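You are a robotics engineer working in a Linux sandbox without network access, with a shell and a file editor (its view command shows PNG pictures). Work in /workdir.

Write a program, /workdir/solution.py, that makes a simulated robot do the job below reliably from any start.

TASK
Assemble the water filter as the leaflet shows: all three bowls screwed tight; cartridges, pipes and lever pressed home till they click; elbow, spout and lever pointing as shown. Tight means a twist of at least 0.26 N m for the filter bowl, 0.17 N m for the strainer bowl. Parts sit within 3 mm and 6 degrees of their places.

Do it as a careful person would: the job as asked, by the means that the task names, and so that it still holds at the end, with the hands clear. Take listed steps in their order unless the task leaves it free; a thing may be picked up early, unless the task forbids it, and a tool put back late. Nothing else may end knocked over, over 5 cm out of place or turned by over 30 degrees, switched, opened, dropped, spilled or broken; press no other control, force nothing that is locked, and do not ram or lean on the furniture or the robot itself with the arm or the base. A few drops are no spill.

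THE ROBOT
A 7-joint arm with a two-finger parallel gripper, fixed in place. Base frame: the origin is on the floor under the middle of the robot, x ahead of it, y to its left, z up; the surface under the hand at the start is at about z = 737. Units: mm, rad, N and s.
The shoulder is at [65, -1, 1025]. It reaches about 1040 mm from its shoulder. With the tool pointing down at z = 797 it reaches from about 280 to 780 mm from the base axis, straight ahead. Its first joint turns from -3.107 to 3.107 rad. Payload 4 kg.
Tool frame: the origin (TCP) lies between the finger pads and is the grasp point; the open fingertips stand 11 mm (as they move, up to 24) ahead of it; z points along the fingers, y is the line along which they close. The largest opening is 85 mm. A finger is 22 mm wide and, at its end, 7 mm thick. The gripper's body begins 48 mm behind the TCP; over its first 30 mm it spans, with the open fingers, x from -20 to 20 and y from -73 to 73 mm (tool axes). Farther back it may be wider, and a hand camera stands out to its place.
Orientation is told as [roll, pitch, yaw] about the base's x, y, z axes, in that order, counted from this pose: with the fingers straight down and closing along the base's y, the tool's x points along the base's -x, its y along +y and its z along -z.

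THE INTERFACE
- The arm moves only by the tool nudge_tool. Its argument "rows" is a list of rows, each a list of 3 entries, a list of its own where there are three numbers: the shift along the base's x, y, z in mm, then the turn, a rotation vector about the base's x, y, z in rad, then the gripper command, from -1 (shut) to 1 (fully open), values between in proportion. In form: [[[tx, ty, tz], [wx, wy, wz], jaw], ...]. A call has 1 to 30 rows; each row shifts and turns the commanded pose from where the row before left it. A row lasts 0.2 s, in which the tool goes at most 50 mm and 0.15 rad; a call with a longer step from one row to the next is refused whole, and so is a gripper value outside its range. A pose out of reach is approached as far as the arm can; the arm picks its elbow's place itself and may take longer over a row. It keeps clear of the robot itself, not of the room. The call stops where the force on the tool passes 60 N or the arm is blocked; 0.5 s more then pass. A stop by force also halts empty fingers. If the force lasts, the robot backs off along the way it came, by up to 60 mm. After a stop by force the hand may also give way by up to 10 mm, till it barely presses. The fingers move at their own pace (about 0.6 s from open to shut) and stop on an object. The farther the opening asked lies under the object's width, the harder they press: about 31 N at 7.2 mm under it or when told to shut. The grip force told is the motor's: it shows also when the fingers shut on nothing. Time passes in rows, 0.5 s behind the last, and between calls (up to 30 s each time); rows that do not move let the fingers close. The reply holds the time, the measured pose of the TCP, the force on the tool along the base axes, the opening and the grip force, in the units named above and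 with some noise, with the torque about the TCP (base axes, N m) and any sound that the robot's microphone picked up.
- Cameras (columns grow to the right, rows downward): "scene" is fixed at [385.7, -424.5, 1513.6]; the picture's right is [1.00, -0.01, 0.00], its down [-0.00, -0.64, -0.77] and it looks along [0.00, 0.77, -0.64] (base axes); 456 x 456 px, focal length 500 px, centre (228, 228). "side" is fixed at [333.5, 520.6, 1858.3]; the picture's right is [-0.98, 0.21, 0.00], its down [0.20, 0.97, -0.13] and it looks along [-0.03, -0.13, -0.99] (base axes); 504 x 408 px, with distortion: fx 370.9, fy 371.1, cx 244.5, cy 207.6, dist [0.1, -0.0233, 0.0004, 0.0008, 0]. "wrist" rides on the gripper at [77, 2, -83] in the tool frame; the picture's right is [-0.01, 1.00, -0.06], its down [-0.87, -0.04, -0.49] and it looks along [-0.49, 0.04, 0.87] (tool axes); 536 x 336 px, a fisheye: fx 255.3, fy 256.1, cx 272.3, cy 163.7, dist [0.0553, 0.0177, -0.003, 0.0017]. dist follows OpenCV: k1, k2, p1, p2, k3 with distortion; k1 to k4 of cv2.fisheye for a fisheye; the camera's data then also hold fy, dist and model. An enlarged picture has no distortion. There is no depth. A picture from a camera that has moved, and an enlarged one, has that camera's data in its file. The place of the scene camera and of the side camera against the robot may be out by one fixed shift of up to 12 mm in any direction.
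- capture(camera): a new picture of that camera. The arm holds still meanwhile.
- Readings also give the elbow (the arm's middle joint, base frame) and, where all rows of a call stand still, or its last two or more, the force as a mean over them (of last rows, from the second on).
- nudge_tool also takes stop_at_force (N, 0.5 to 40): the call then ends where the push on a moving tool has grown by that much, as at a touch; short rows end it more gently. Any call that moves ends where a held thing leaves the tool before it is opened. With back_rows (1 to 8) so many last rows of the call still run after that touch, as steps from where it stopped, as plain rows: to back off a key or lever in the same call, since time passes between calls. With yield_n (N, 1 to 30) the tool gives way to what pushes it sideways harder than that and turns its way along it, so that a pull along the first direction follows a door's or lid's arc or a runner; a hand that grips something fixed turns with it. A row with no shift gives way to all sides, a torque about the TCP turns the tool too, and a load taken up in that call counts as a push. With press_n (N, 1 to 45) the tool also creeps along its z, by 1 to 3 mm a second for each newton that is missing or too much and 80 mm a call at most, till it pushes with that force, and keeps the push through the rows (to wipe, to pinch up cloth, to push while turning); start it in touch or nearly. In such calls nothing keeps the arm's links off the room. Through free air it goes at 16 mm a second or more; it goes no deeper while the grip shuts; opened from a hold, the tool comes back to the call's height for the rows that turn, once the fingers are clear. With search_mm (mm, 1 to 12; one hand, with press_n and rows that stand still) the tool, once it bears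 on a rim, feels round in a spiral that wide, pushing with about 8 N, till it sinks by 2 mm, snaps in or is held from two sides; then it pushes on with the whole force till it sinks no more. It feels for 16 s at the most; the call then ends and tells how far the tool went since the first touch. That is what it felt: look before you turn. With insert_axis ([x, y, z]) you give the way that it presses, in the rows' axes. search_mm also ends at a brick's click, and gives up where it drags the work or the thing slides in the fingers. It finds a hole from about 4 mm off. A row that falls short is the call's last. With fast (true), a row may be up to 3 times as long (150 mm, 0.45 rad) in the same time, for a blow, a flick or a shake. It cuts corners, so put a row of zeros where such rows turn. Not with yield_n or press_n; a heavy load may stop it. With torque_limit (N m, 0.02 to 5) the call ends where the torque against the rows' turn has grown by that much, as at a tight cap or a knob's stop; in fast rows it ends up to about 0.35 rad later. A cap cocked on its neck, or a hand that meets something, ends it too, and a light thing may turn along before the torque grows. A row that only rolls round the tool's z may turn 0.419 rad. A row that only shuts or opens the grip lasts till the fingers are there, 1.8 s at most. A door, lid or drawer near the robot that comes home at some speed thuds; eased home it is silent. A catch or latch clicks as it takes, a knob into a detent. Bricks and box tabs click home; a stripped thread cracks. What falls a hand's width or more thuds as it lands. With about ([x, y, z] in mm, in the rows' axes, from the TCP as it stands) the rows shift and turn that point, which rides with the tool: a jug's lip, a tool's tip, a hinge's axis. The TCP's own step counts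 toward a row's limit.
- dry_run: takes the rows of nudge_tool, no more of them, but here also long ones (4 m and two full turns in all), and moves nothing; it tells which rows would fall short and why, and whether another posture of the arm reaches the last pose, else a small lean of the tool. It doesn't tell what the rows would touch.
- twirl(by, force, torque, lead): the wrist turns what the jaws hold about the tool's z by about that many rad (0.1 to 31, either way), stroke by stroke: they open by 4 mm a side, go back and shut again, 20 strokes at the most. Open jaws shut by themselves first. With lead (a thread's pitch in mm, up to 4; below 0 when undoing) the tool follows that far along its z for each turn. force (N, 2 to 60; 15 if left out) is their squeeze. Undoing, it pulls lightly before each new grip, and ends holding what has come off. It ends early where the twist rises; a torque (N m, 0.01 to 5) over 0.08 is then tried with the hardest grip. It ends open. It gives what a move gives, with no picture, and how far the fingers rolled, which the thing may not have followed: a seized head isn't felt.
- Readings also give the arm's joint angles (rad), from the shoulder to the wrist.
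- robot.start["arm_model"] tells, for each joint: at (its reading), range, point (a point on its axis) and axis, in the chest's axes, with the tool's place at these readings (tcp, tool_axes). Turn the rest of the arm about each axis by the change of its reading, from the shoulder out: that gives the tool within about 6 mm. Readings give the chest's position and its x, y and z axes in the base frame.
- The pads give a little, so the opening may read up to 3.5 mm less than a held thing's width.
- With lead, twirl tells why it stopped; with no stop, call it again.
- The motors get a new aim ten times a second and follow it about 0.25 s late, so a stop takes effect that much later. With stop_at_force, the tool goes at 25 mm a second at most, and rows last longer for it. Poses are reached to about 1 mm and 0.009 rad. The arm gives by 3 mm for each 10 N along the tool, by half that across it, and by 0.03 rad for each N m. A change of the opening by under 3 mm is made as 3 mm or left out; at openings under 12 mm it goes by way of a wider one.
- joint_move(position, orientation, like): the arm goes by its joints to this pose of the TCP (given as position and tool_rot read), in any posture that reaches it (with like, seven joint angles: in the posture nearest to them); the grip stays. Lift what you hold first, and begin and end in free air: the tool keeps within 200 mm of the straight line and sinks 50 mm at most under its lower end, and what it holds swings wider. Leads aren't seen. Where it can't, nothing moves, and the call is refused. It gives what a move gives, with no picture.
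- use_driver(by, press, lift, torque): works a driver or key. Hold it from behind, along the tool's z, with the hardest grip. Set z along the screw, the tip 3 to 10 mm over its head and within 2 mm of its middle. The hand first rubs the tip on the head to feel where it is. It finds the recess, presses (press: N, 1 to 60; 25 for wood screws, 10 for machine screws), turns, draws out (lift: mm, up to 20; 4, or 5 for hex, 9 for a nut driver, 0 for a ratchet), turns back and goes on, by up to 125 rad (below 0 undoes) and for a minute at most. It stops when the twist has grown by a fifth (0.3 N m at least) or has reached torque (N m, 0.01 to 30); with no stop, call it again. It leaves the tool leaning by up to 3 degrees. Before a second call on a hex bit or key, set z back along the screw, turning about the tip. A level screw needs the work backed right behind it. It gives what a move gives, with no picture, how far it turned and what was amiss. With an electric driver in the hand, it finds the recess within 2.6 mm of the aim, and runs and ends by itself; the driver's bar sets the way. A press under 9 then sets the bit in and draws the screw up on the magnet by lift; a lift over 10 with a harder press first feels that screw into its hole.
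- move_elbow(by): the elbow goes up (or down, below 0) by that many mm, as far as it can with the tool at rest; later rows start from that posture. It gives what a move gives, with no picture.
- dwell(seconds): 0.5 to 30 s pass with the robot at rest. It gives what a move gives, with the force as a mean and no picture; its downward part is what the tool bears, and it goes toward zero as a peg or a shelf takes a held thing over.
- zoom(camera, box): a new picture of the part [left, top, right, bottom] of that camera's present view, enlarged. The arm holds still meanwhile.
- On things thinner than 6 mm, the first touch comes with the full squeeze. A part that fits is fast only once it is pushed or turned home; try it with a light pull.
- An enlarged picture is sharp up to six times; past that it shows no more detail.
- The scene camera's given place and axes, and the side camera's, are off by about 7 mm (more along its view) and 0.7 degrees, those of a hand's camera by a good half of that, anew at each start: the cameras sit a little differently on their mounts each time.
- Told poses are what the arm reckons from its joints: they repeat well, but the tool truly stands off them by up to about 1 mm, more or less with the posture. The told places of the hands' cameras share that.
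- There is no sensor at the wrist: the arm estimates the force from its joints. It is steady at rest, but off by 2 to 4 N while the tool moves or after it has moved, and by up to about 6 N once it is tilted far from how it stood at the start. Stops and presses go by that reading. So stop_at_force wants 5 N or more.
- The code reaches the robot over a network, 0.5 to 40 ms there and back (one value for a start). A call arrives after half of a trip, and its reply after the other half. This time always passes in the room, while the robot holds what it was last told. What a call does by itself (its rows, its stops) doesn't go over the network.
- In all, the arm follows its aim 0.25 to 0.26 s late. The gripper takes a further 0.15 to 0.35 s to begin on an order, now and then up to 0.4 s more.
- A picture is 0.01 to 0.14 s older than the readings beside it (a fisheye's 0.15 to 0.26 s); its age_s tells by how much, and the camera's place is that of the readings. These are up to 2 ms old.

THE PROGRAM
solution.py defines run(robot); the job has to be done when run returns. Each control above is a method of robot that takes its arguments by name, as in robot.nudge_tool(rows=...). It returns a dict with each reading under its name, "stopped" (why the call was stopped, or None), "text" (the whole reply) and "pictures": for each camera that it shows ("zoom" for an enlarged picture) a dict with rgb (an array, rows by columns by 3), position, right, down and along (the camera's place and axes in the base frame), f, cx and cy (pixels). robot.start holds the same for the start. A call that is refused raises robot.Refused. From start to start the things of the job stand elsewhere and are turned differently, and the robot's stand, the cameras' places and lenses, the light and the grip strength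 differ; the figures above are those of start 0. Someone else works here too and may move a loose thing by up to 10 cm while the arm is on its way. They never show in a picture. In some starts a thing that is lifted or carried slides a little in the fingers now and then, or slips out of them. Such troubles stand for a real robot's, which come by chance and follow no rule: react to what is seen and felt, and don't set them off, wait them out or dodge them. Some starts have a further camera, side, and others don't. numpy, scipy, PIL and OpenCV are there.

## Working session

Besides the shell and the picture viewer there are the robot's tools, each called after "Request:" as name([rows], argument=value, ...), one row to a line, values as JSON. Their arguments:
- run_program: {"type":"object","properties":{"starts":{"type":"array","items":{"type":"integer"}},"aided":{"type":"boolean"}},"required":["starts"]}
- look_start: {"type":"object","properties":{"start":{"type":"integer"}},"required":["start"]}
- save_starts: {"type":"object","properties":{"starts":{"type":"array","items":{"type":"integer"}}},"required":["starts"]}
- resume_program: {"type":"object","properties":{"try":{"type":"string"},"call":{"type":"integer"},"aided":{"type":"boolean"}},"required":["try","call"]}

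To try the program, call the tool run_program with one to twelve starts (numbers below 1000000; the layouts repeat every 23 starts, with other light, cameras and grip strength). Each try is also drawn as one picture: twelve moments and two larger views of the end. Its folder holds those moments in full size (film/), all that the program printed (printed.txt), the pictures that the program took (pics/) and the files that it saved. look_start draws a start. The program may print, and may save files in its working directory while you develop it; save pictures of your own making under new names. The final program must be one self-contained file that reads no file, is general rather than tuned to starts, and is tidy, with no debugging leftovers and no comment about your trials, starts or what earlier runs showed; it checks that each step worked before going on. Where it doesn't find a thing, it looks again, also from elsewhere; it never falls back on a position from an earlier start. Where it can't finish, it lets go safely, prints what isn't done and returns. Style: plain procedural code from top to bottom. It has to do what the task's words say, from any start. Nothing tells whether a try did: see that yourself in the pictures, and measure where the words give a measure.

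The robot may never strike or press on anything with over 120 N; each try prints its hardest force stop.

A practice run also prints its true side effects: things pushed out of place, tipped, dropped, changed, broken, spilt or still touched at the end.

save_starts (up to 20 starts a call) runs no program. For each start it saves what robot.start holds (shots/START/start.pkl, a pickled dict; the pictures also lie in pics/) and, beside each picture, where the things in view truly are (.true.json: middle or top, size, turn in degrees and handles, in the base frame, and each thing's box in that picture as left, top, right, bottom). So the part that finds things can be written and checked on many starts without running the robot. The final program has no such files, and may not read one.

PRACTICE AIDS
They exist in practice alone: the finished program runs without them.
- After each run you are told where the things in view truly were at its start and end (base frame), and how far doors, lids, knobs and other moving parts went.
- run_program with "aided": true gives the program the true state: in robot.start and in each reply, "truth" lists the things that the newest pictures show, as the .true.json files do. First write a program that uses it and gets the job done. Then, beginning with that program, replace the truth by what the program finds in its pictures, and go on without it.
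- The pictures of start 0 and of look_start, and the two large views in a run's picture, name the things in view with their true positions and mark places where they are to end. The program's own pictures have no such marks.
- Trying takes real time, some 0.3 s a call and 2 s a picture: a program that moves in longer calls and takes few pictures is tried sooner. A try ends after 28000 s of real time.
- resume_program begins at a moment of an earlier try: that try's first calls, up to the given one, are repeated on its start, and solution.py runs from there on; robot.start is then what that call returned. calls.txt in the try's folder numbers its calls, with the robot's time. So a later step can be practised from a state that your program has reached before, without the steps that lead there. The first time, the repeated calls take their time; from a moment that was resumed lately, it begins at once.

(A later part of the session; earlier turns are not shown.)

Request:
run_program(starts=[73,75,77,83,84,85,86,87,88,89,90,91])

```text
start 73: the program ran to its end; ended at 2177 s after 955 calls; force stops 0; side effects: none; picture: runs/035_start73/film.png
truly, at the start (base frame, mm): filter manifold middle [478.0, 263.0, 760.0], turned -47.0 degrees; seal ring middle [150.0, 430.0, 751.0], turned -47.0 degrees; seal ring middle [217.0, 359.0, 751.0], turned -47.0 degrees; strainer gauze middle [502.0, 72.0, 756.0], turned -40.0 degrees; white cartridge middle [309.0, 278.0, 750.0], turned 52.0 degrees; black cartridge middle [433.0, 579.0, 750.0], turned -180.0 degrees; filter bowl middle [266.0, 500.0, 761.0], turned 78.0 degrees; filter bowl middle [343.0, 625.0, 761.0], turned 180.0 degrees; strainer bowl middle [882.0, 134.0, 752.0], turned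 -145.0 degrees; link pipe middle [710.0, 66.0, 769.0], turned 137.0 degrees; inlet elbow middle [825.0, 234.0, 741.0], turned -78.0 degrees; curved spout middle [783.0, 82.0, 812.0], turned -43.0 degrees; tap lever middle [546.0, 23.0, 745.0], turned -133.0 degrees; leaflet middle [606.0, 391.0, 870.0], turned -45.0 degrees; seal rest middle [184.0, 394.0, 742.0], turned -47.0 degrees
truly, at the end (base frame, mm): filter manifold middle [478.0, 263.0, 760.0], turned -46.0 degrees; seal ring middle [487.0, 286.0, 768.0], turned -48.0 degrees; seal ring middle [539.0, 230.0, 768.0], turned -80.0 degrees; strainer gauze middle [436.0, 337.0, 787.0], turned 6.0 degrees; white cartridge middle [486.0, 286.0, 811.0], turned 119.0 degrees; black cartridge middle [539.0, 230.0, 811.0], turned -58.0 degrees; filter bowl middle [486.0, 286.0, 821.0], turned -7.0 degrees; filter bowl middle [539.0, 230.0, 821.0], turned 172.0 degrees; strainer bowl middle [437.0, 337.0, 793.0], turned -148.0 degrees; link pipe middle [468.0, 216.0, 796.0], turned 134.0 degrees; inlet elbow middle [361.0, 337.0, 793.0], turned -45.0 degrees; curved spout middle [609.0, 172.0, 841.0], turned -47.0 degrees; tap lever middle [529.0, 147.0, 782.0], turned -45.0 degrees; pipe rack middle [764.0, 54.0, 745.0], turned -43.0 degrees; leaflet middle [606.0, 391.0, 870.0], turned -45.0 degrees

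start 75: the program ran to its end; ended at 2178 s after 944 calls; force stops 0; side effects: none; picture: runs/035_start75/film.png
truly, at the start (base frame, mm): filter manifold middle [400.0, 381.0, 763.0], turned -42.0 degrees; seal ring middle [90.0, 534.0, 752.0], turned -40.0 degrees; seal ring middle [155.0, 480.0, 752.0], turned -40.0 degrees; strainer gauze middle [429.0, 228.0, 758.0], turned -143.0 degrees; white cartridge middle [194.0, 556.0, 752.0], turned 153.0 degrees; black cartridge middle [94.0, 702.0, 752.0], turned -97.0 degrees; filter bowl middle [290.0, 779.0, 764.0], turned -65.0 degrees; filter bowl middle [237.0, 637.0, 764.0], turned -71.0 degrees; strainer bowl middle [674.0, 83.0, 755.0], turned -175.0 degrees; link pipe middle [656.0, 233.0, 772.0], turned 132.0 degrees; inlet elbow middle [784.0, 120.0, 742.0], turned -13.0 degrees; curved spout middle [736.0, 244.0, 820.0], turned -48.0 degrees; tap lever middle [378.0, 244.0, 746.0], turned -70.0 degrees; leaflet middle [537.0, 510.0, 864.0], turned -42.0 degrees; seal rest middle [123.0, 507.0, 743.0], turned -40.0 degrees
truly, at the end (base frame, mm): filter manifold middle [400.0, 383.0, 763.0], turned -42.0 degrees; seal ring middle [406.0, 407.0, 771.0], turned 21.0 degrees; seal ring middle [469.0, 351.0, 771.0], turned -5.0 degrees; strainer gauze middle [348.0, 459.0, 792.0], turned -73.0 degrees; white cartridge middle [405.0, 408.0, 818.0], turned 147.0 degrees; black cartridge middle [468.0, 352.0, 818.0], turned -79.0 degrees; filter bowl middle [468.0, 352.0, 829.0], turned -22.0 degrees; filter bowl middle [405.0, 408.0, 829.0], turned -113.0 degrees; strainer bowl middle [348.0, 459.0, 798.0], turned 99.0 degrees; link pipe middle [392.0, 330.0, 802.0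], turned 138.0 degrees; inlet elbow middle [266.0, 452.0, 798.0], turned -41.0 degrees; curved spout middle [549.0, 295.0, 850.0], turned -42.0 degrees; tap lever middle [464.0, 262.0, 787.0], turned -43.0 degrees; pipe rack middle [713.0, 215.0, 747.0], turned -48.0 degrees; leaflet middle [537.0, 510.0, 864.0], turned -42.0 degrees

start 77: the program ran to its end; ended at 2087 s after 976 calls; force stops 0; side effects: none; picture: runs/035_start77/film.png
truly, at the start (base frame, mm): filter manifold middle [466.0, 260.0, 773.0], turned -42.0 degrees; seal ring middle [148.0, 425.0, 760.0], turned -39.0 degrees; seal ring middle [223.0, 365.0, 760.0], turned -39.0 degrees; strainer gauze middle [457.0, 110.0, 769.0], turned -124.0 degrees; white cartridge middle [268.0, 458.0, 762.0], turned 160.0 degrees; black cartridge middle [208.0, 686.0, 762.0], turned 8.0 degrees; filter bowl middle [202.0, 541.0, 774.0], turned 45.0 degrees; filter bowl middle [323.0, 608.0, 774.0], turned 43.0 degrees; strainer bowl middle [845.0, 188.0, 765.0], turned -95.0 degrees; link pipe middle [655.0, 111.0, 784.0], turned 133.0 degrees; inlet elbow middle [764.0, 238.0, 752.0], turned -127.0 degrees; curved spout middle [738.0, 124.0, 833.0], turned -47.0 degrees; tap lever middle [628.0, 5.0, 756.0], turned 4.0 degrees; leaflet middle [572.0, 423.0, 876.0], turned -43.0 degrees; seal rest middle [186.0, 395.0, 752.0], turned -39.0 degrees; pipe rack middle [715.0, 94.0, 757.0], turned -47.0 degrees
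truly, at the end (base frame, mm): filter manifold middle [467.0, 261.0, 773.0], turned -42.0 degrees; seal ring middle [473.0, 287.0, 783.0], turned -23.0 degrees; seal ring middle [540.0, 228.0, 783.0], turned -37.0 degrees; strainer gauze middle [414.0, 342.0, 804.0], turned -32.0 degrees; white cartridge middle [473.0, 287.0, 832.0], turned 138.0 degrees; black cartridge middle [538.0, 227.0, 832.0], turned -69.0 degrees; filter bowl middle [473.0, 287.0, 843.0], turned -176.0 degrees; filter bowl middle [538.0, 227.0, 843.0], turned -26.0 degrees; strainer bowl middle [414.0, 341.0, 811.0], turned 86.0 degrees; link pipe middle [459.0, 206.0, 815.0], turned 138.0 degrees; inlet elbow middle [328.0, 335.0, 811.0], turned -42.0 degrees; curved spout middle [623.0, 167.0, 865.0], turned -42.0 degrees; tap lever middle [533.0, 133.0, 798.0], turned -43.0 degrees; pipe rack middle [715.0, 94.0, 757.0], turned -47.0 degrees; leaflet middle [572.0, 423.0, 876.0], turned -43.0 degrees

start 83: the program ran to its end; ended at 2192 s after 980 calls; force stops 0; side effects: none; picture: runs/035_start83/film.png
truly, at the start (base frame, mm): filter manifold middle [356.0, 292.0, 760.0], turned 140.0 degrees; seal ring middle [60.0, 451.0, 751.0], turned -43.0 degrees; seal ring middle [122.0, 393.0, 751.0], turned -43.0 degrees; strainer gauze middle [464.0, 122.0, 756.0], turned 97.0 degrees; white cartridge middle [69.0, 575.0, 750.0], turned 173.0 degrees; black cartridge middle [102.0, 704.0, 750.0], turned 133.0 degrees; filter bowl middle [198.0, 502.0, 761.0], turned 129.0 degrees; filter bowl middle [240.0, 613.0, 761.0], turned 104.0 degrees; strainer bowl middle [526.0, 134.0, 753.0], turned 104.0 degrees; link pipe middle [641.0, 178.0, 769.0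], turned 123.0 degrees; inlet elbow middle [617.0, 79.0, 741.0], turned 180.0 degrees; curved spout middle [717.0, 176.0, 814.0], turned -57.0 degrees; tap lever middle [453.0, 62.0, 745.0], turned 60.0 degrees; leaflet middle [485.0, 433.0, 861.0], turned -39.0 degrees; pipe rack middle [691.0, 153.0, 745.0], turned -57.0 degrees
truly, at the end (base frame, mm): filter manifold middle [356.0, 292.0, 760.0], turned 140.0 degrees; seal ring middle [352.0, 267.0, 769.0], turned -68.0 degrees; seal ring middle [292.0, 320.0, 769.0], turned -59.0 degrees; strainer gauze middle [407.0, 221.0, 788.0], turned 101.0 degrees; white cartridge middle [351.0, 268.0, 813.0], turned -70.0 degrees; black cartridge middle [291.0, 320.0, 813.0], turned -176.0 degrees; filter bowl middle [351.0, 268.0, 823.0], turned -27.0 degrees; filter bowl middle [291.0, 320.0, 823.0], turned -147.0 degrees; strainer bowl middle [406.0, 221.0, 794.0], turned -178.0 degrees; link pipe middle [362.0, 342.0, 798.0], turned -40.0 degrees; inlet elbow middle [483.0, 229.0, 794.0], turned 141.0 degrees; curved spout middle [213.0, 371.0, 843.0], turned 139.0 degrees; tap lever middle [292.0, 405.0, 783.0], turned 140.0 degrees; seal rest middle [91.0, 422.0, 742.0], turned -43.0 degrees; leaflet middle [485.0, 433.0, 861.0], turned -39.0 degrees; burner cap middle [-118.0, 585.0, 742.0], turned -46.0 degrees

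start 84: the program ran to its end; ended at 2036 s after 917 calls; force stops 0; side effects: none; picture: runs/035_start84/film.png
truly, at the start (base frame, mm): filter manifold middle [526.0, 255.0, 760.0], turned -42.0 degrees; seal ring middle [168.0, 440.0, 749.0], turned -26.0 degrees; seal ring middle [249.0, 401.0, 749.0], turned -26.0 degrees; strainer gauze middle [419.0, 212.0, 755.0], turned -133.0 degrees; white cartridge middle [257.0, 504.0, 749.0], turned -55.0 degrees; black cartridge middle [321.0, 286.0, 749.0], turned 107.0 degrees; filter bowl middle [349.0, 512.0, 760.0], turned 149.0 degrees; filter bowl middle [371.0, 639.0, 760.0], turned -16.0 degrees; strainer bowl middle [608.0, 22.0, 751.0], turned -1.0 degrees; link pipe middle [793.0, 130.0, 769.0], turned 133.0 degrees; inlet elbow middle [754.0, -13.0, 739.0], turned 107.0 degrees; curved spout middle [874.0, 142.0, 817.0], turned -47.0 degrees; tap lever middle [670.0, -61.0, 743.0], turned -67.0 degrees; seal rest middle [209.0, 421.0, 739.0], turned -26.0 degrees; burner cap middle [13.0, 505.0, 739.0], turned -49.0 degrees; flame ring middle [-46.0, 441.0, 739.0], turned -12.0 degrees
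truly, at the end (base frame, mm): filter manifold middle [527.0, 258.0, 760.0], turned -44.0 degrees; seal ring middle [595.0, 223.0, 768.0], turned -13.0 degrees; seal ring middle [534.0, 283.0, 768.0], turned -64.0 degrees; strainer gauze middle [477.0, 337.0, 789.0], turned -30.0 degrees; white cartridge middle [534.0, 283.0, 816.0], turned 136.0 degrees; black cartridge middle [595.0, 224.0, 816.0], turned -92.0 degrees; filter bowl middle [595.0, 224.0, 827.0], turned 17.0 degrees; filter bowl middle [534.0, 283.0, 827.0], turned -153.0 degrees; strainer bowl middle [477.0, 337.0, 796.0], turned 98.0 degrees; link pipe middle [518.0, 204.0, 800.0], turned 136.0 degrees; inlet elbow middle [394.0, 333.0, 796.0], turned -43.0 degrees; curved spout middle [676.0, 164.0, 849.0], turned -43.0 degrees; tap lever middle [588.0, 132.0, 784.0], turned -44.0 degrees; leaflet middle [643.0, 388.0, 869.0], turned -42.0 degrees; pipe rack middle [849.0, 111.0, 743.0], turned -46.0 degrees

start 85: the program ran to its end; ended at 7357 s after 2251 calls; force stops 0; side effects: wf spout on the floor; picture: runs/035_start85/film.png
truly, at the start (base frame, mm): filter manifold middle [467.0, 258.0, 773.0], turned 151.0 degrees; seal ring middle [108.0, 474.0, 761.0], turned -49.0 degrees; seal ring middle [170.0, 401.0, 761.0], turned -49.0 degrees; strainer gauze middle [632.0, 33.0, 768.0], turned 29.0 degrees; white cartridge middle [166.0, 531.0, 763.0], turned -60.0 degrees; black cartridge middle [250.0, 435.0, 763.0], turned -56.0 degrees; filter bowl middle [270.0, 562.0, 774.0], turned -41.0 degrees; filter bowl middle [324.0, 706.0, 774.0], turned -23.0 degrees; strainer bowl middle [818.0, 266.0, 765.0], turned -44.0 degrees; link pipe middle [679.0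, 128.0, 783.0], turned 156.0 degrees; inlet elbow middle [694.0, -7.0, 752.0], turned -21.0 degrees; curved spout middle [747.0, 170.0, 830.0], turned -24.0 degrees; tap lever middle [779.0, -68.0, 757.0], turned -37.0 degrees; pipe rack middle [738.0, 135.0, 757.0], turned -24.0 degrees
truly, at the end (base frame, mm): filter manifold middle [466.0, 257.0, 773.0], turned 151.0 degrees; seal ring middle [392.0, 272.0, 782.0], turned -46.0 degrees; seal ring middle [467.0, 231.0, 782.0], turned -45.0 degrees; strainer gauze middle [534.0, 194.0, 802.0], turned 30.0 degrees; white cartridge middle [466.0, 231.0, 829.0], turned -74.0 degrees; black cartridge middle [392.0, 272.0, 829.0], turned 151.0 degrees; filter bowl middle [392.0, 272.0, 840.0], turned 80.0 degrees; filter bowl middle [466.0, 231.0, 840.0], turned -176.0 degrees; strainer bowl middle [533.0, 194.0, 809.0], turned -118.0 degrees; link pipe middle [461.0, 310.0, 813.0], turned -29.0 degrees; inlet elbow middle [612.0, 219.0, 809.0], turned 152.0 degrees; curved spout middle [171.0, 321.0, 12.0], turned -16.0 degrees; tap lever middle [376.0, 361.0, 797.0], turned 151.0 degrees; pipe rack middle [737.0, 134.0, 757.0], turned -24.0 degrees; leaflet middle [554.0, 460.0, 878.0], turned -38.0 degrees

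start 86: the program ran to its end; ended at 2267 s after 1017 calls; force stops 0; side effects: none; picture: runs/035_start86/film.png
truly, at the start (base frame, mm): filter manifold middle [390.0, 307.0, 762.0], turned -45.0 degrees; seal ring middle [52.0, 493.0, 752.0], turned -48.0 degrees; seal ring middle [113.0, 425.0, 752.0], turned -48.0 degrees; strainer gauze middle [373.0, 162.0, 758.0], turned 3.0 degrees; white cartridge middle [120.0, 540.0, 752.0], turned -31.0 degrees; black cartridge middle [219.0, 485.0, 752.0], turned -31.0 degrees; filter bowl middle [230.0, 698.0, 763.0], turned -121.0 degrees; filter bowl middle [62.0, 617.0, 763.0], turned -167.0 degrees; strainer bowl middle [558.0, 20.0, 755.0], turned 121.0 degrees; link pipe middle [694.0, 238.0, 771.0], turned 91.0 degrees; inlet elbow middle [538.0, 138.0, 743.0], turned -141.0 degrees; curved spout middle [755.0, 198.0, 814.0], turned -89.0 degrees; tap lever middle [609.0, 86.0, 747.0], turned -48.0 degrees; leaflet middle [473.0, 478.0, 863.0], turned -43.0 degrees
truly, at the end (base frame, mm): filter manifold middle [390.0, 307.0, 762.0], turned -45.0 degrees; seal ring middle [397.0, 330.0, 770.0], turned 30.0 degrees; seal ring middle [451.0, 275.0, 770.0], turned 27.0 degrees; strainer gauze middle [348.0, 379.0, 789.0], turned 78.0 degrees; white cartridge middle [397.0, 330.0, 812.0], turned 135.0 degrees; black cartridge middle [451.0, 275.0, 812.0], turned -91.0 degrees; filter bowl middle [397.0, 330.0, 823.0], turned 153.0 degrees; filter bowl middle [451.0, 275.0, 823.0], turned -27.0 degrees; strainer bowl middle [348.0, 380.0, 794.0], turned -155.0 degrees; link pipe middle [381.0, 260.0, 798.0], turned 134.0 degrees; inlet elbow middle [274.0, 378.0, 794.0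], turned -47.0 degrees; curved spout middle [522.0, 219.0, 842.0], turned -46.0 degrees; tap lever middle [442.0, 194.0, 784.0], turned -47.0 degrees; leaflet middle [473.0, 478.0, 863.0], turned -43.0 degrees; pipe rack middle [722.0, 192.0, 747.0], turned -89.0 degrees

start 87: the program ran to its end; ended at 2351 s after 1193 calls; force stops 0; side effects: none; picture: runs/035_start87/film.png
truly, at the start (base frame, mm): filter manifold middle [423.0, 221.0, 762.0], turned -35.0 degrees; seal ring middle [116.0, 381.0, 754.0], turned -45.0 degrees; seal ring middle [182.0, 315.0, 754.0], turned -45.0 degrees; strainer gauze middle [774.0, -66.0, 758.0], turned 110.0 degrees; white cartridge middle [166.0, 450.0, 753.0], turned -21.0 degrees; black cartridge middle [307.0, 446.0, 753.0], turned 69.0 degrees; filter bowl middle [331.0, 588.0, 763.0], turned -8.0 degrees; filter bowl middle [194.0, 560.0, 763.0], turned -3.0 degrees; strainer bowl middle [624.0, -28.0, 755.0], turned -159.0 degrees; link pipe middle [769.0, 83.0, 771.0], turned 141.0 degrees; inlet elbow middle [664.0, -116.0, 743.0], turned 37.0 degrees; curved spout middle [840.0, 105.0, 815.0], turned -39.0 degrees; tap lever middle [443.0, 75.0, 747.0], turned -143.0 degrees; seal rest middle [149.0, 348.0, 745.0], turned -45.0 degrees; leaflet middle [563.0, 370.0, 865.0], turned -42.0 degrees
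truly, at the end (base frame, mm): filter manifold middle [423.0, 221.0, 762.0], turned -35.0 degrees; seal ring middle [426.0, 244.0, 773.0], turned -132.0 degrees; seal ring middle [473.0, 244.0, 770.0], turned -107.0 degrees; strainer gauze middle [774.0, -66.0, 758.0], turned 110.0 degrees; white cartridge middle [166.0, 450.0, 753.0], turned -21.0 degrees; black cartridge middle [307.0, 446.0, 753.0], turned 69.0 degrees; filter bowl middle [331.0, 588.0, 763.0], turned -8.0 degrees; filter bowl middle [194.0, 560.0, 763.0], turned -3.0 degrees; strainer bowl middle [624.0, -28.0, 755.0], turned -159.0 degrees; link pipe middle [422.0, 171.0, 799.0], turned -35.0 degrees; inlet elbow middle [293.0, 271.0, 795.0], turned -37.0 degrees; curved spout middle [571.0, 156.0, 844.0], turned -35.0 degrees; tap lever middle [496.0, 116.0, 784.0], turned -37.0 degrees; leaflet middle [563.0, 370.0, 865.0], turned -42.0 degrees; pipe rack middle [823.0, 75.0, 748.0], turned -38.0 degrees

start 88: the program ran to its end; ended at 2064 s after 906 calls; force stops 0; side effects: none; picture: runs/035_start88/film.png
truly, at the start (base frame, mm): filter manifold middle [452.0, 301.0, 764.0], turned -46.0 degrees; seal ring middle [177.0, 476.0, 751.0], turned -44.0 degrees; seal ring middle [241.0, 415.0, 751.0], turned -44.0 degrees; strainer gauze middle [463.0, 134.0, 759.0], turned -100.0 degrees; white cartridge middle [130.0, 571.0, 753.0], turned -172.0 degrees; black cartridge middle [317.0, 500.0, 753.0], turned 2.0 degrees; filter bowl middle [375.0, 634.0, 764.0], turned -149.0 degrees; filter bowl middle [282.0, 683.0, 764.0], turned 42.0 degrees; strainer bowl middle [388.0, 187.0, 755.0], turned 88.0 degrees; link pipe middle [674.0, 109.0, 774.0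], turned 133.0 degrees; inlet elbow middle [616.0, 77.0, 742.0], turned -145.0 degrees; curved spout middle [756.0, 123.0, 823.0], turned -47.0 degrees; tap lever middle [791.0, 265.0, 746.0], turned -38.0 degrees; seal rest middle [209.0, 446.0, 742.0], turned -44.0 degrees; burner cap middle [-40.0, 604.0, 742.0], turned -54.0 degrees; flame ring middle [-137.0, 536.0, 742.0], turned -32.0 degrees
truly, at the end (base frame, mm): filter manifold middle [452.0, 302.0, 764.0], turned -46.0 degrees; seal ring middle [460.0, 327.0, 773.0], turned 0.0 degrees; seal ring middle [521.0, 264.0, 773.0], turned 14.0 degrees; strainer gauze middle [405.0, 385.0, 794.0], turned 18.0 degrees; white cartridge middle [460.0, 327.0, 821.0], turned 149.0 degrees; black cartridge middle [521.0, 264.0, 821.0], turned -77.0 degrees; filter bowl middle [460.0, 327.0, 833.0], turned -5.0 degrees; filter bowl middle [521.0, 264.0, 833.0], turned 115.0 degrees; strainer bowl middle [405.0, 385.0, 800.0], turned -140.0 degrees; link pipe middle [440.0, 248.0, 805.0], turned 134.0 degrees; inlet elbow middle [320.0, 385.0, 800.0], turned -48.0 degrees; curved spout middle [601.0, 200.0, 855.0], turned -46.0 degrees; tap lever middle [510.0, 171.0, 788.0], turned -46.0 degrees; pipe rack middle [733.0, 92.0, 747.0], turned -47.0 degrees; leaflet middle [593.0, 414.0, 863.0], turned -47.0 degrees

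start 89: the program ran to its end; ended at 2208 s after 959 calls; force stops 0; side effects: none; picture: runs/035_start89/film.png
truly, at the start (base frame, mm): filter manifold middle [467.0, 364.0, 761.0], turned -48.0 degrees; seal ring middle [149.0, 589.0, 750.0], turned -54.0 degrees; seal ring middle [199.0, 520.0, 750.0], turned -54.0 degrees; strainer gauze middle [350.0, 294.0, 756.0], turned 5.0 degrees; white cartridge middle [372.0, 706.0, 750.0], turned -145.0 degrees; black cartridge middle [247.0, 614.0, 750.0], turned -179.0 degrees; filter bowl middle [162.0, 712.0, 762.0], turned 38.0 degrees; filter bowl middle [277.0, 803.0, 762.0], turned 85.0 degrees; strainer bowl middle [574.0, 146.0, 753.0], turned -19.0 degrees; link pipe middle [675.0, 154.0, 771.0], turned 127.0 degrees; inlet elbow middle [804.0, 276.0, 740.0], turned -124.0 degrees; curved spout middle [756.0, 159.0, 818.0], turned -53.0 degrees; tap lever middle [545.0, 79.0, 744.0], turned -110.0 degrees; leaflet middle [598.0, 482.0, 870.0], turned -48.0 degrees; pipe rack middle [731.0, 132.0, 745.0], turned -53.0 degrees
truly, at the end (base frame, mm): filter manifold middle [467.0, 364.0, 761.0], turned -48.0 degrees; seal ring middle [475.0, 388.0, 770.0], turned -55.0 degrees; seal ring middle [532.0, 327.0, 770.0], turned -56.0 degrees; strainer gauze middle [424.0, 447.0, 790.0], turned 2.0 degrees; white cartridge middle [475.0, 389.0, 817.0], turned 148.0 degrees; black cartridge middle [532.0, 326.0, 817.0], turned 167.0 degrees; filter bowl middle [532.0, 326.0, 828.0], turned 140.0 degrees; filter bowl middle [475.0, 389.0, 828.0], turned -92.0 degrees; strainer bowl middle [423.0, 446.0, 797.0], turned -83.0 degrees; link pipe middle [454.0, 312.0, 801.0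], turned 132.0 degrees; inlet elbow middle [340.0, 447.0, 797.0], turned -45.0 degrees; curved spout middle [607.0, 260.0, 849.0], turned -49.0 degrees; tap lever middle [519.0, 236.0, 785.0], turned -47.0 degrees; pipe rack middle [731.0, 132.0, 745.0], turned -53.0 degrees; leaflet middle [598.0, 482.0, 870.0], turned -48.0 degrees

start 90: the program ran to its end; ended at 2321 s after 1032 calls; force stops 0; side effects: none; picture: runs/035_start90/film.png
truly, at the start (base frame, mm): filter manifold middle [395.0, 264.0, 773.0], turned -45.0 degrees; seal ring middle [106.0, 439.0, 761.0], turned -54.0 degrees; seal ring middle [161.0, 364.0, 761.0], turned -54.0 degrees; strainer gauze middle [555.0, 0.0, 768.0], turned -34.0 degrees; white cartridge middle [29.0, 582.0, 761.0], turned -76.0 degrees; black cartridge middle [189.0, 677.0, 761.0], turned -149.0 degrees; filter bowl middle [204.0, 476.0, 773.0], turned 138.0 degrees; filter bowl middle [272.0, 589.0, 773.0], turned 111.0 degrees; strainer bowl middle [502.0, 37.0, 764.0], turned -126.0 degrees; link pipe middle [620.0, 135.0, 783.0], turned 119.0 degrees; inlet elbow middle [743.0, 242.0, 751.0], turned -88.0 degrees; curved spout middle [704.0, 128.0, 832.0], turned -61.0 degrees; tap lever middle [346.0, 150.0, 755.0], turned -97.0 degrees; seal rest middle [133.0, 402.0, 752.0], turned -54.0 degrees; leaflet middle [517.0, 425.0, 877.0], turned -42.0 degrees
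truly, at the end (base frame, mm): filter manifold middle [395.0, 264.0, 773.0], turned -45.0 degrees; seal ring middle [404.0, 290.0, 782.0], turned -59.0 degrees; seal ring middle [465.0, 226.0, 782.0], turned -56.0 degrees; strainer gauze middle [347.0, 347.0, 803.0], turned 10.0 degrees; white cartridge middle [403.0, 289.0, 831.0], turned 135.0 degrees; black cartridge middle [465.0, 227.0, 831.0], turned -75.0 degrees; filter bowl middle [465.0, 227.0, 842.0], turned -129.0 degrees; filter bowl middle [403.0, 289.0, 842.0], turned 73.0 degrees; strainer bowl middle [347.0, 347.0, 810.0], turned -21.0 degrees; link pipe middle [384.0, 209.0, 814.0], turned 135.0 degrees; inlet elbow middle [261.0, 345.0, 810.0], turned -47.0 degrees; curved spout middle [547.0, 163.0, 864.0], turned -45.0 degrees; tap lever middle [455.0, 133.0, 797.0], turned -45.0 degrees; pipe rack middle [674.0, 103.0, 756.0], turned -61.0 degrees; leaflet middle [517.0, 425.0, 877.0], turned -42.0 degrees

start 91: the program ran to its end; ended at 2118 s after 936 calls; force stops 0; side effects: none; picture: runs/035_start91/film.png
truly, at the start (base frame, mm): filter manifold middle [517.0, 296.0, 757.0], turned -45.0 degrees; seal ring middle [227.0, 453.0, 748.0], turned -59.0 degrees; seal ring middle [277.0, 371.0, 748.0], turned -59.0 degrees; strainer gauze middle [399.0, 247.0, 753.0], turned -83.0 degrees; white cartridge middle [267.0, 596.0, 747.0], turned 108.0 degrees; black cartridge middle [80.0, 534.0, 747.0], turned -31.0 degrees; filter bowl middle [437.0, 654.0, 758.0], turned -160.0 degrees; filter bowl middle [360.0, 513.0, 758.0], turned 40.0 degrees; strainer bowl middle [577.0, 92.0, 749.0], turned -42.0 degrees; link pipe middle [742.0, 98.0, 767.0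], turned 139.0 degrees; inlet elbow middle [755.0, -29.0, 737.0], turned -121.0 degrees; curved spout middle [817.0, 119.0, 813.0], turned -41.0 degrees; tap lever middle [701.0, 24.0, 741.0], turned 124.0 degrees; seal rest middle [252.0, 412.0, 738.0], turned -59.0 degrees; flame ring middle [-34.0, 529.0, 738.0], turned -96.0 degrees; burner cap middle [-46.0, 619.0, 737.0], turned -13.0 degrees
truly, at the end (base frame, mm): filter manifold middle [517.0, 296.0, 757.0], turned -45.0 degrees; seal ring middle [524.0, 319.0, 766.0], turned -58.0 degrees; seal ring middle [582.0, 262.0, 766.0], turned -61.0 degrees; strainer gauze middle [471.0, 373.0, 786.0], turned 22.0 degrees; white cartridge middle [524.0, 320.0, 812.0], turned 75.0 degrees; black cartridge middle [582.0, 261.0, 811.0], turned -121.0 degrees; filter bowl middle [582.0, 261.0, 822.0], turned -38.0 degrees; filter bowl middle [524.0, 320.0, 822.0], turned -95.0 degrees; strainer bowl middle [471.0, 373.0, 792.0], turned 160.0 degrees; link pipe middle [507.0, 245.0, 796.0], turned 135.0 degrees; inlet elbow middle [391.0, 371.0, 792.0], turned -46.0 degrees; curved spout middle [658.0, 201.0, 843.0], turned -46.0 degrees; tap lever middle [573.0, 174.0, 781.0], turned -46.0 degrees; pipe rack middle [799.0, 89.0, 742.0], turned -40.0 degrees; leaflet middle [642.0, 420.0, 868.0], turned -45.0 degrees
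```

```bash
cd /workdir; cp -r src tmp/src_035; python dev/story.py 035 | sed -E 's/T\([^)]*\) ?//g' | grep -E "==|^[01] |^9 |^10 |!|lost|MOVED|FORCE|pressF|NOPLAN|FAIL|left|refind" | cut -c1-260
```

```text
== 035_start73
0 ok @54  P0.3 o- E33.3/0
1 ok @106  P0.4 o- E44.6/22 P0.8 put E33.1/0
9 ok @665  p6.8 lay p5.0 lay P1.2 put E35.9/0 pressT push E34.5/0
10 ok @781  P0.3 g! P0.3 put E40.1/0 pp E40.3/0 pressT push E38.7/0
== 035_start75
0 ok @54  P0.1 o2 E44.0/21 P0.4 put E33.1/0
1 ok @135  P0.1 o2 E43.9/22 P0.6 put E33.1/0
3 ok @261  p2.0 lay P0.5 reach! g! P1.3 put pressT E32.9/1
9 ok @714  p5.1 lay P1.3 put E35.0/0 pp E34.6/0 pp E34.7/0 pressT push E33.5/0
10 ok @846  P0.5 put E40.2/0 pressT push E39.0/0
== 035_start77
0 ok @54  P0.3 o- E44.7/22 P0.6 lost E43.4/20 P0.4 put E33.2/0
1 ok @168  P0.2 o- E42.7/21 P0.4 lost E43.3/20 P0.3 lost E33.1/0
7 ok @570  p2.5 reach! g! P4.3 lay P0.3 put E38.6/0 screwT E32.4/0
9 ok @767  p4.4 lay P1.0 put E34.3/0 pressT push E32.9/0
10 ok @862  P0.1 put E40.5/0 pressT push E39.3/0
== 035_start83
0 ok @54  P0.3 o1 E43.0/19 P0.4 lost E33.3/0
1 ok @130  P0.3 o- E43.3/21 P1.5 lost E42.9/19 P0.9 lost E43.9/22 P1.0 lost E42.8/19 P0.9 lost E33.2/0
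8 ok @701  P2.0 put E34.9/0 #745left push E34.2/0 pressT push E33.1/0
9 ok @776  P2.6 put E34.8/0 pp E35.7/0 pressT push E33.2/0
10 ok @853  P0.3 put E40.4/0 pressT push E39.6/0
== 035_start84
0 ok @53  P0.3 o- E44.4/22 P0.4 put E33.3/0
1 ok @133  P0.2 o8 E! E! i P0.7 put E33.1/0
9 ok @693  P2.5 put E34.8/0 pp E34.7/0 pressT push E33.5/0
10 ok @796  P0.2 put E40.4/0 pressT push E39.2/0
== 035_start85
0 ok @55  P0.3 o- E44.6/23 P0.9 put E33.2/0
1 ok @138  P0.1 o- E! E! i P1.1 put E33.2/0
7 ok @535  p3.0 reach! g! p8.0 lay P0.4 put E37.0/0 screwT E32.8/0
9 ok @734  P1.0 put E34.4/0 pp E34.7/0 pressT push E33.2/0
10 ok @810  P1.9 put E40.1/0 pressT push E38.8/0
11 FAIL @870  P0.1 put pressF E! E! ii P1.0 g! P1.3 reach! g! iiiiii P0.9 reach! g! iiiiii P0.9 g! P1.5 g! P4.4 reach! g! iiiiiiiiiii P3.6 reach! g! P4.5 g! iiii P4.0 reach! g! iiiiii P4.3 reach! g! iiiiiiiiiii P7.2 reach! g! iiiiiiii P10.5 reach! g! P12.8 rea
== 035_start86
0 ok @54  P0.2 o1 E43.1/20 P0.4 put E33.2/0
1 ok @136  P0.3 o- E! E! i p1.7 lay P1.9 lost E! E! P0.3 put E33.2/0
9 ok @820  P2.0 put E35.4/0 pp E33.7/0 pressT push E33.5/0
10 ok @918  P0.2 put E41.3/0 pressT push E39.9/0
== 035_start87
0 ok @54  P0.3 o1 E! E! P0.9 put E! E! P0.6 put E45.1/23 P1.0 lost E45.9/22 P0.9 put E! E! P1.8 lost i P1.1 o- E43.2/20 P0.3 lost E43.5/21 P0.7 lost E42.9/18 P0.7 put E33.3/0
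1 FAIL @493  P1.8 lost P1.7 lost P1.7 lost P1.7 lost P1.7 lost P1.7 lost P1.7 lost P2.0 lost P1.7 lost P1.7 lost P1.7 lost P1.7 lost P1.7 lost P1.7 lost P1.7 lost P1.7 lost P2.1 lost P1.8 lost
9 ok @1004  P2.5 put E35.6/0 pp E34.5/0 pressT push E33.9/0
10 ok @1088  P0.1 put E40.7/0 pressT push E39.7/0
== 035_start88
0 ok @54  P0.1 o- E43.7/21 P0.8 put E33.1/0
1 ok @133  P0.2 o3 E45.9/21 P0.8 put E33.1/0
5 ok @379  P2.0 refindT put E45.2/0 screwT E38.1/0
9 ok @675  p3.2 lay P1.2 put E33.8/0 pressT push E33.1/0
10 ok @767  P6.3 put E40.4/0 pp E40.4/0 pp E39.9/0 pressT push E39.1/0
== 035_start89
0 ok @53  P0.1 o3 E45.8/21 P0.9 lost E41.9/18 P0.4 lost E32.9/0
1 ok @151  P0.1 o- E43.5/20 P0.3 lost E33.0/0
3 ok @298  P0.5 #315left lost P0.8 put pressT E32.1/0
9 ok @752  p4.9 lay P1.4 put E35.0/0 pp E35.0/0 pressT push E33.6/0
10 ok @865  P0.1 put E40.4/0 pressT push E39.0/0
== 035_start90
0 ok @54  P0.2 o- E44.0/21 P0.8 lost E43.1/18 P0.6 lost E43.2/18 P0.5 lost E33.1/0
1 ok @187  P0.2 lost E! E! i P0.2 lost P0.2 put E33.1/0
9 ok @787  p4.4 lay P1.2 put E35.0/0 pp E35.3/0 pressT push E34.5/0
10 ok @913  P1.8 put E39.8/0 pressT push E39.7/0
== 035_start91
0 ok @53  P0.1 o1 E44.0/19 P0.7 lost E41.6/17 P0.6 lost E33.1/0
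1 ok @151  P0.3 o8 E! E! i P1.1 put E33.2/0
2 ok @262  P0.9 #282left lost P2.3 put pressT E33.0/0
9 ok @733  P2.1 put E34.7/0 pp E34.6/0 pp E35.2/0 pressT push E34.0/0
10 ok @836  P0.5 put E40.8/0 pressT push E39.3/0
```

```bash
cd /workdir && ls && wc -l src/*.py && cat build.sh
```

```text
__pycache__
base.py
build.sh
dev
ed.py
lg.sh
mont.py
ortho0.py
pics
resume.sh
runs
shots
solution.py
src
start0
t1.py
tmp
   146 src/10_geom.py
   278 src/20_arm.py
    96 src/30_camera.py
    67 src/40_edges.py
   235 src/50_room.py
   113 src/60_kit.py
   230 src/70_find.py
   233 src/75_stock.py
   233 src/80_grip.py
   197 src/85_hand.py
   404 src/90_steps.py
  2232 total
#!/bin/bash
# usage: build.sh [dev files...]
cd /workdir; cat src/*.py "$@" > solution.py; python3 -m py_compile solution.py && wc -l solution.py; date
```

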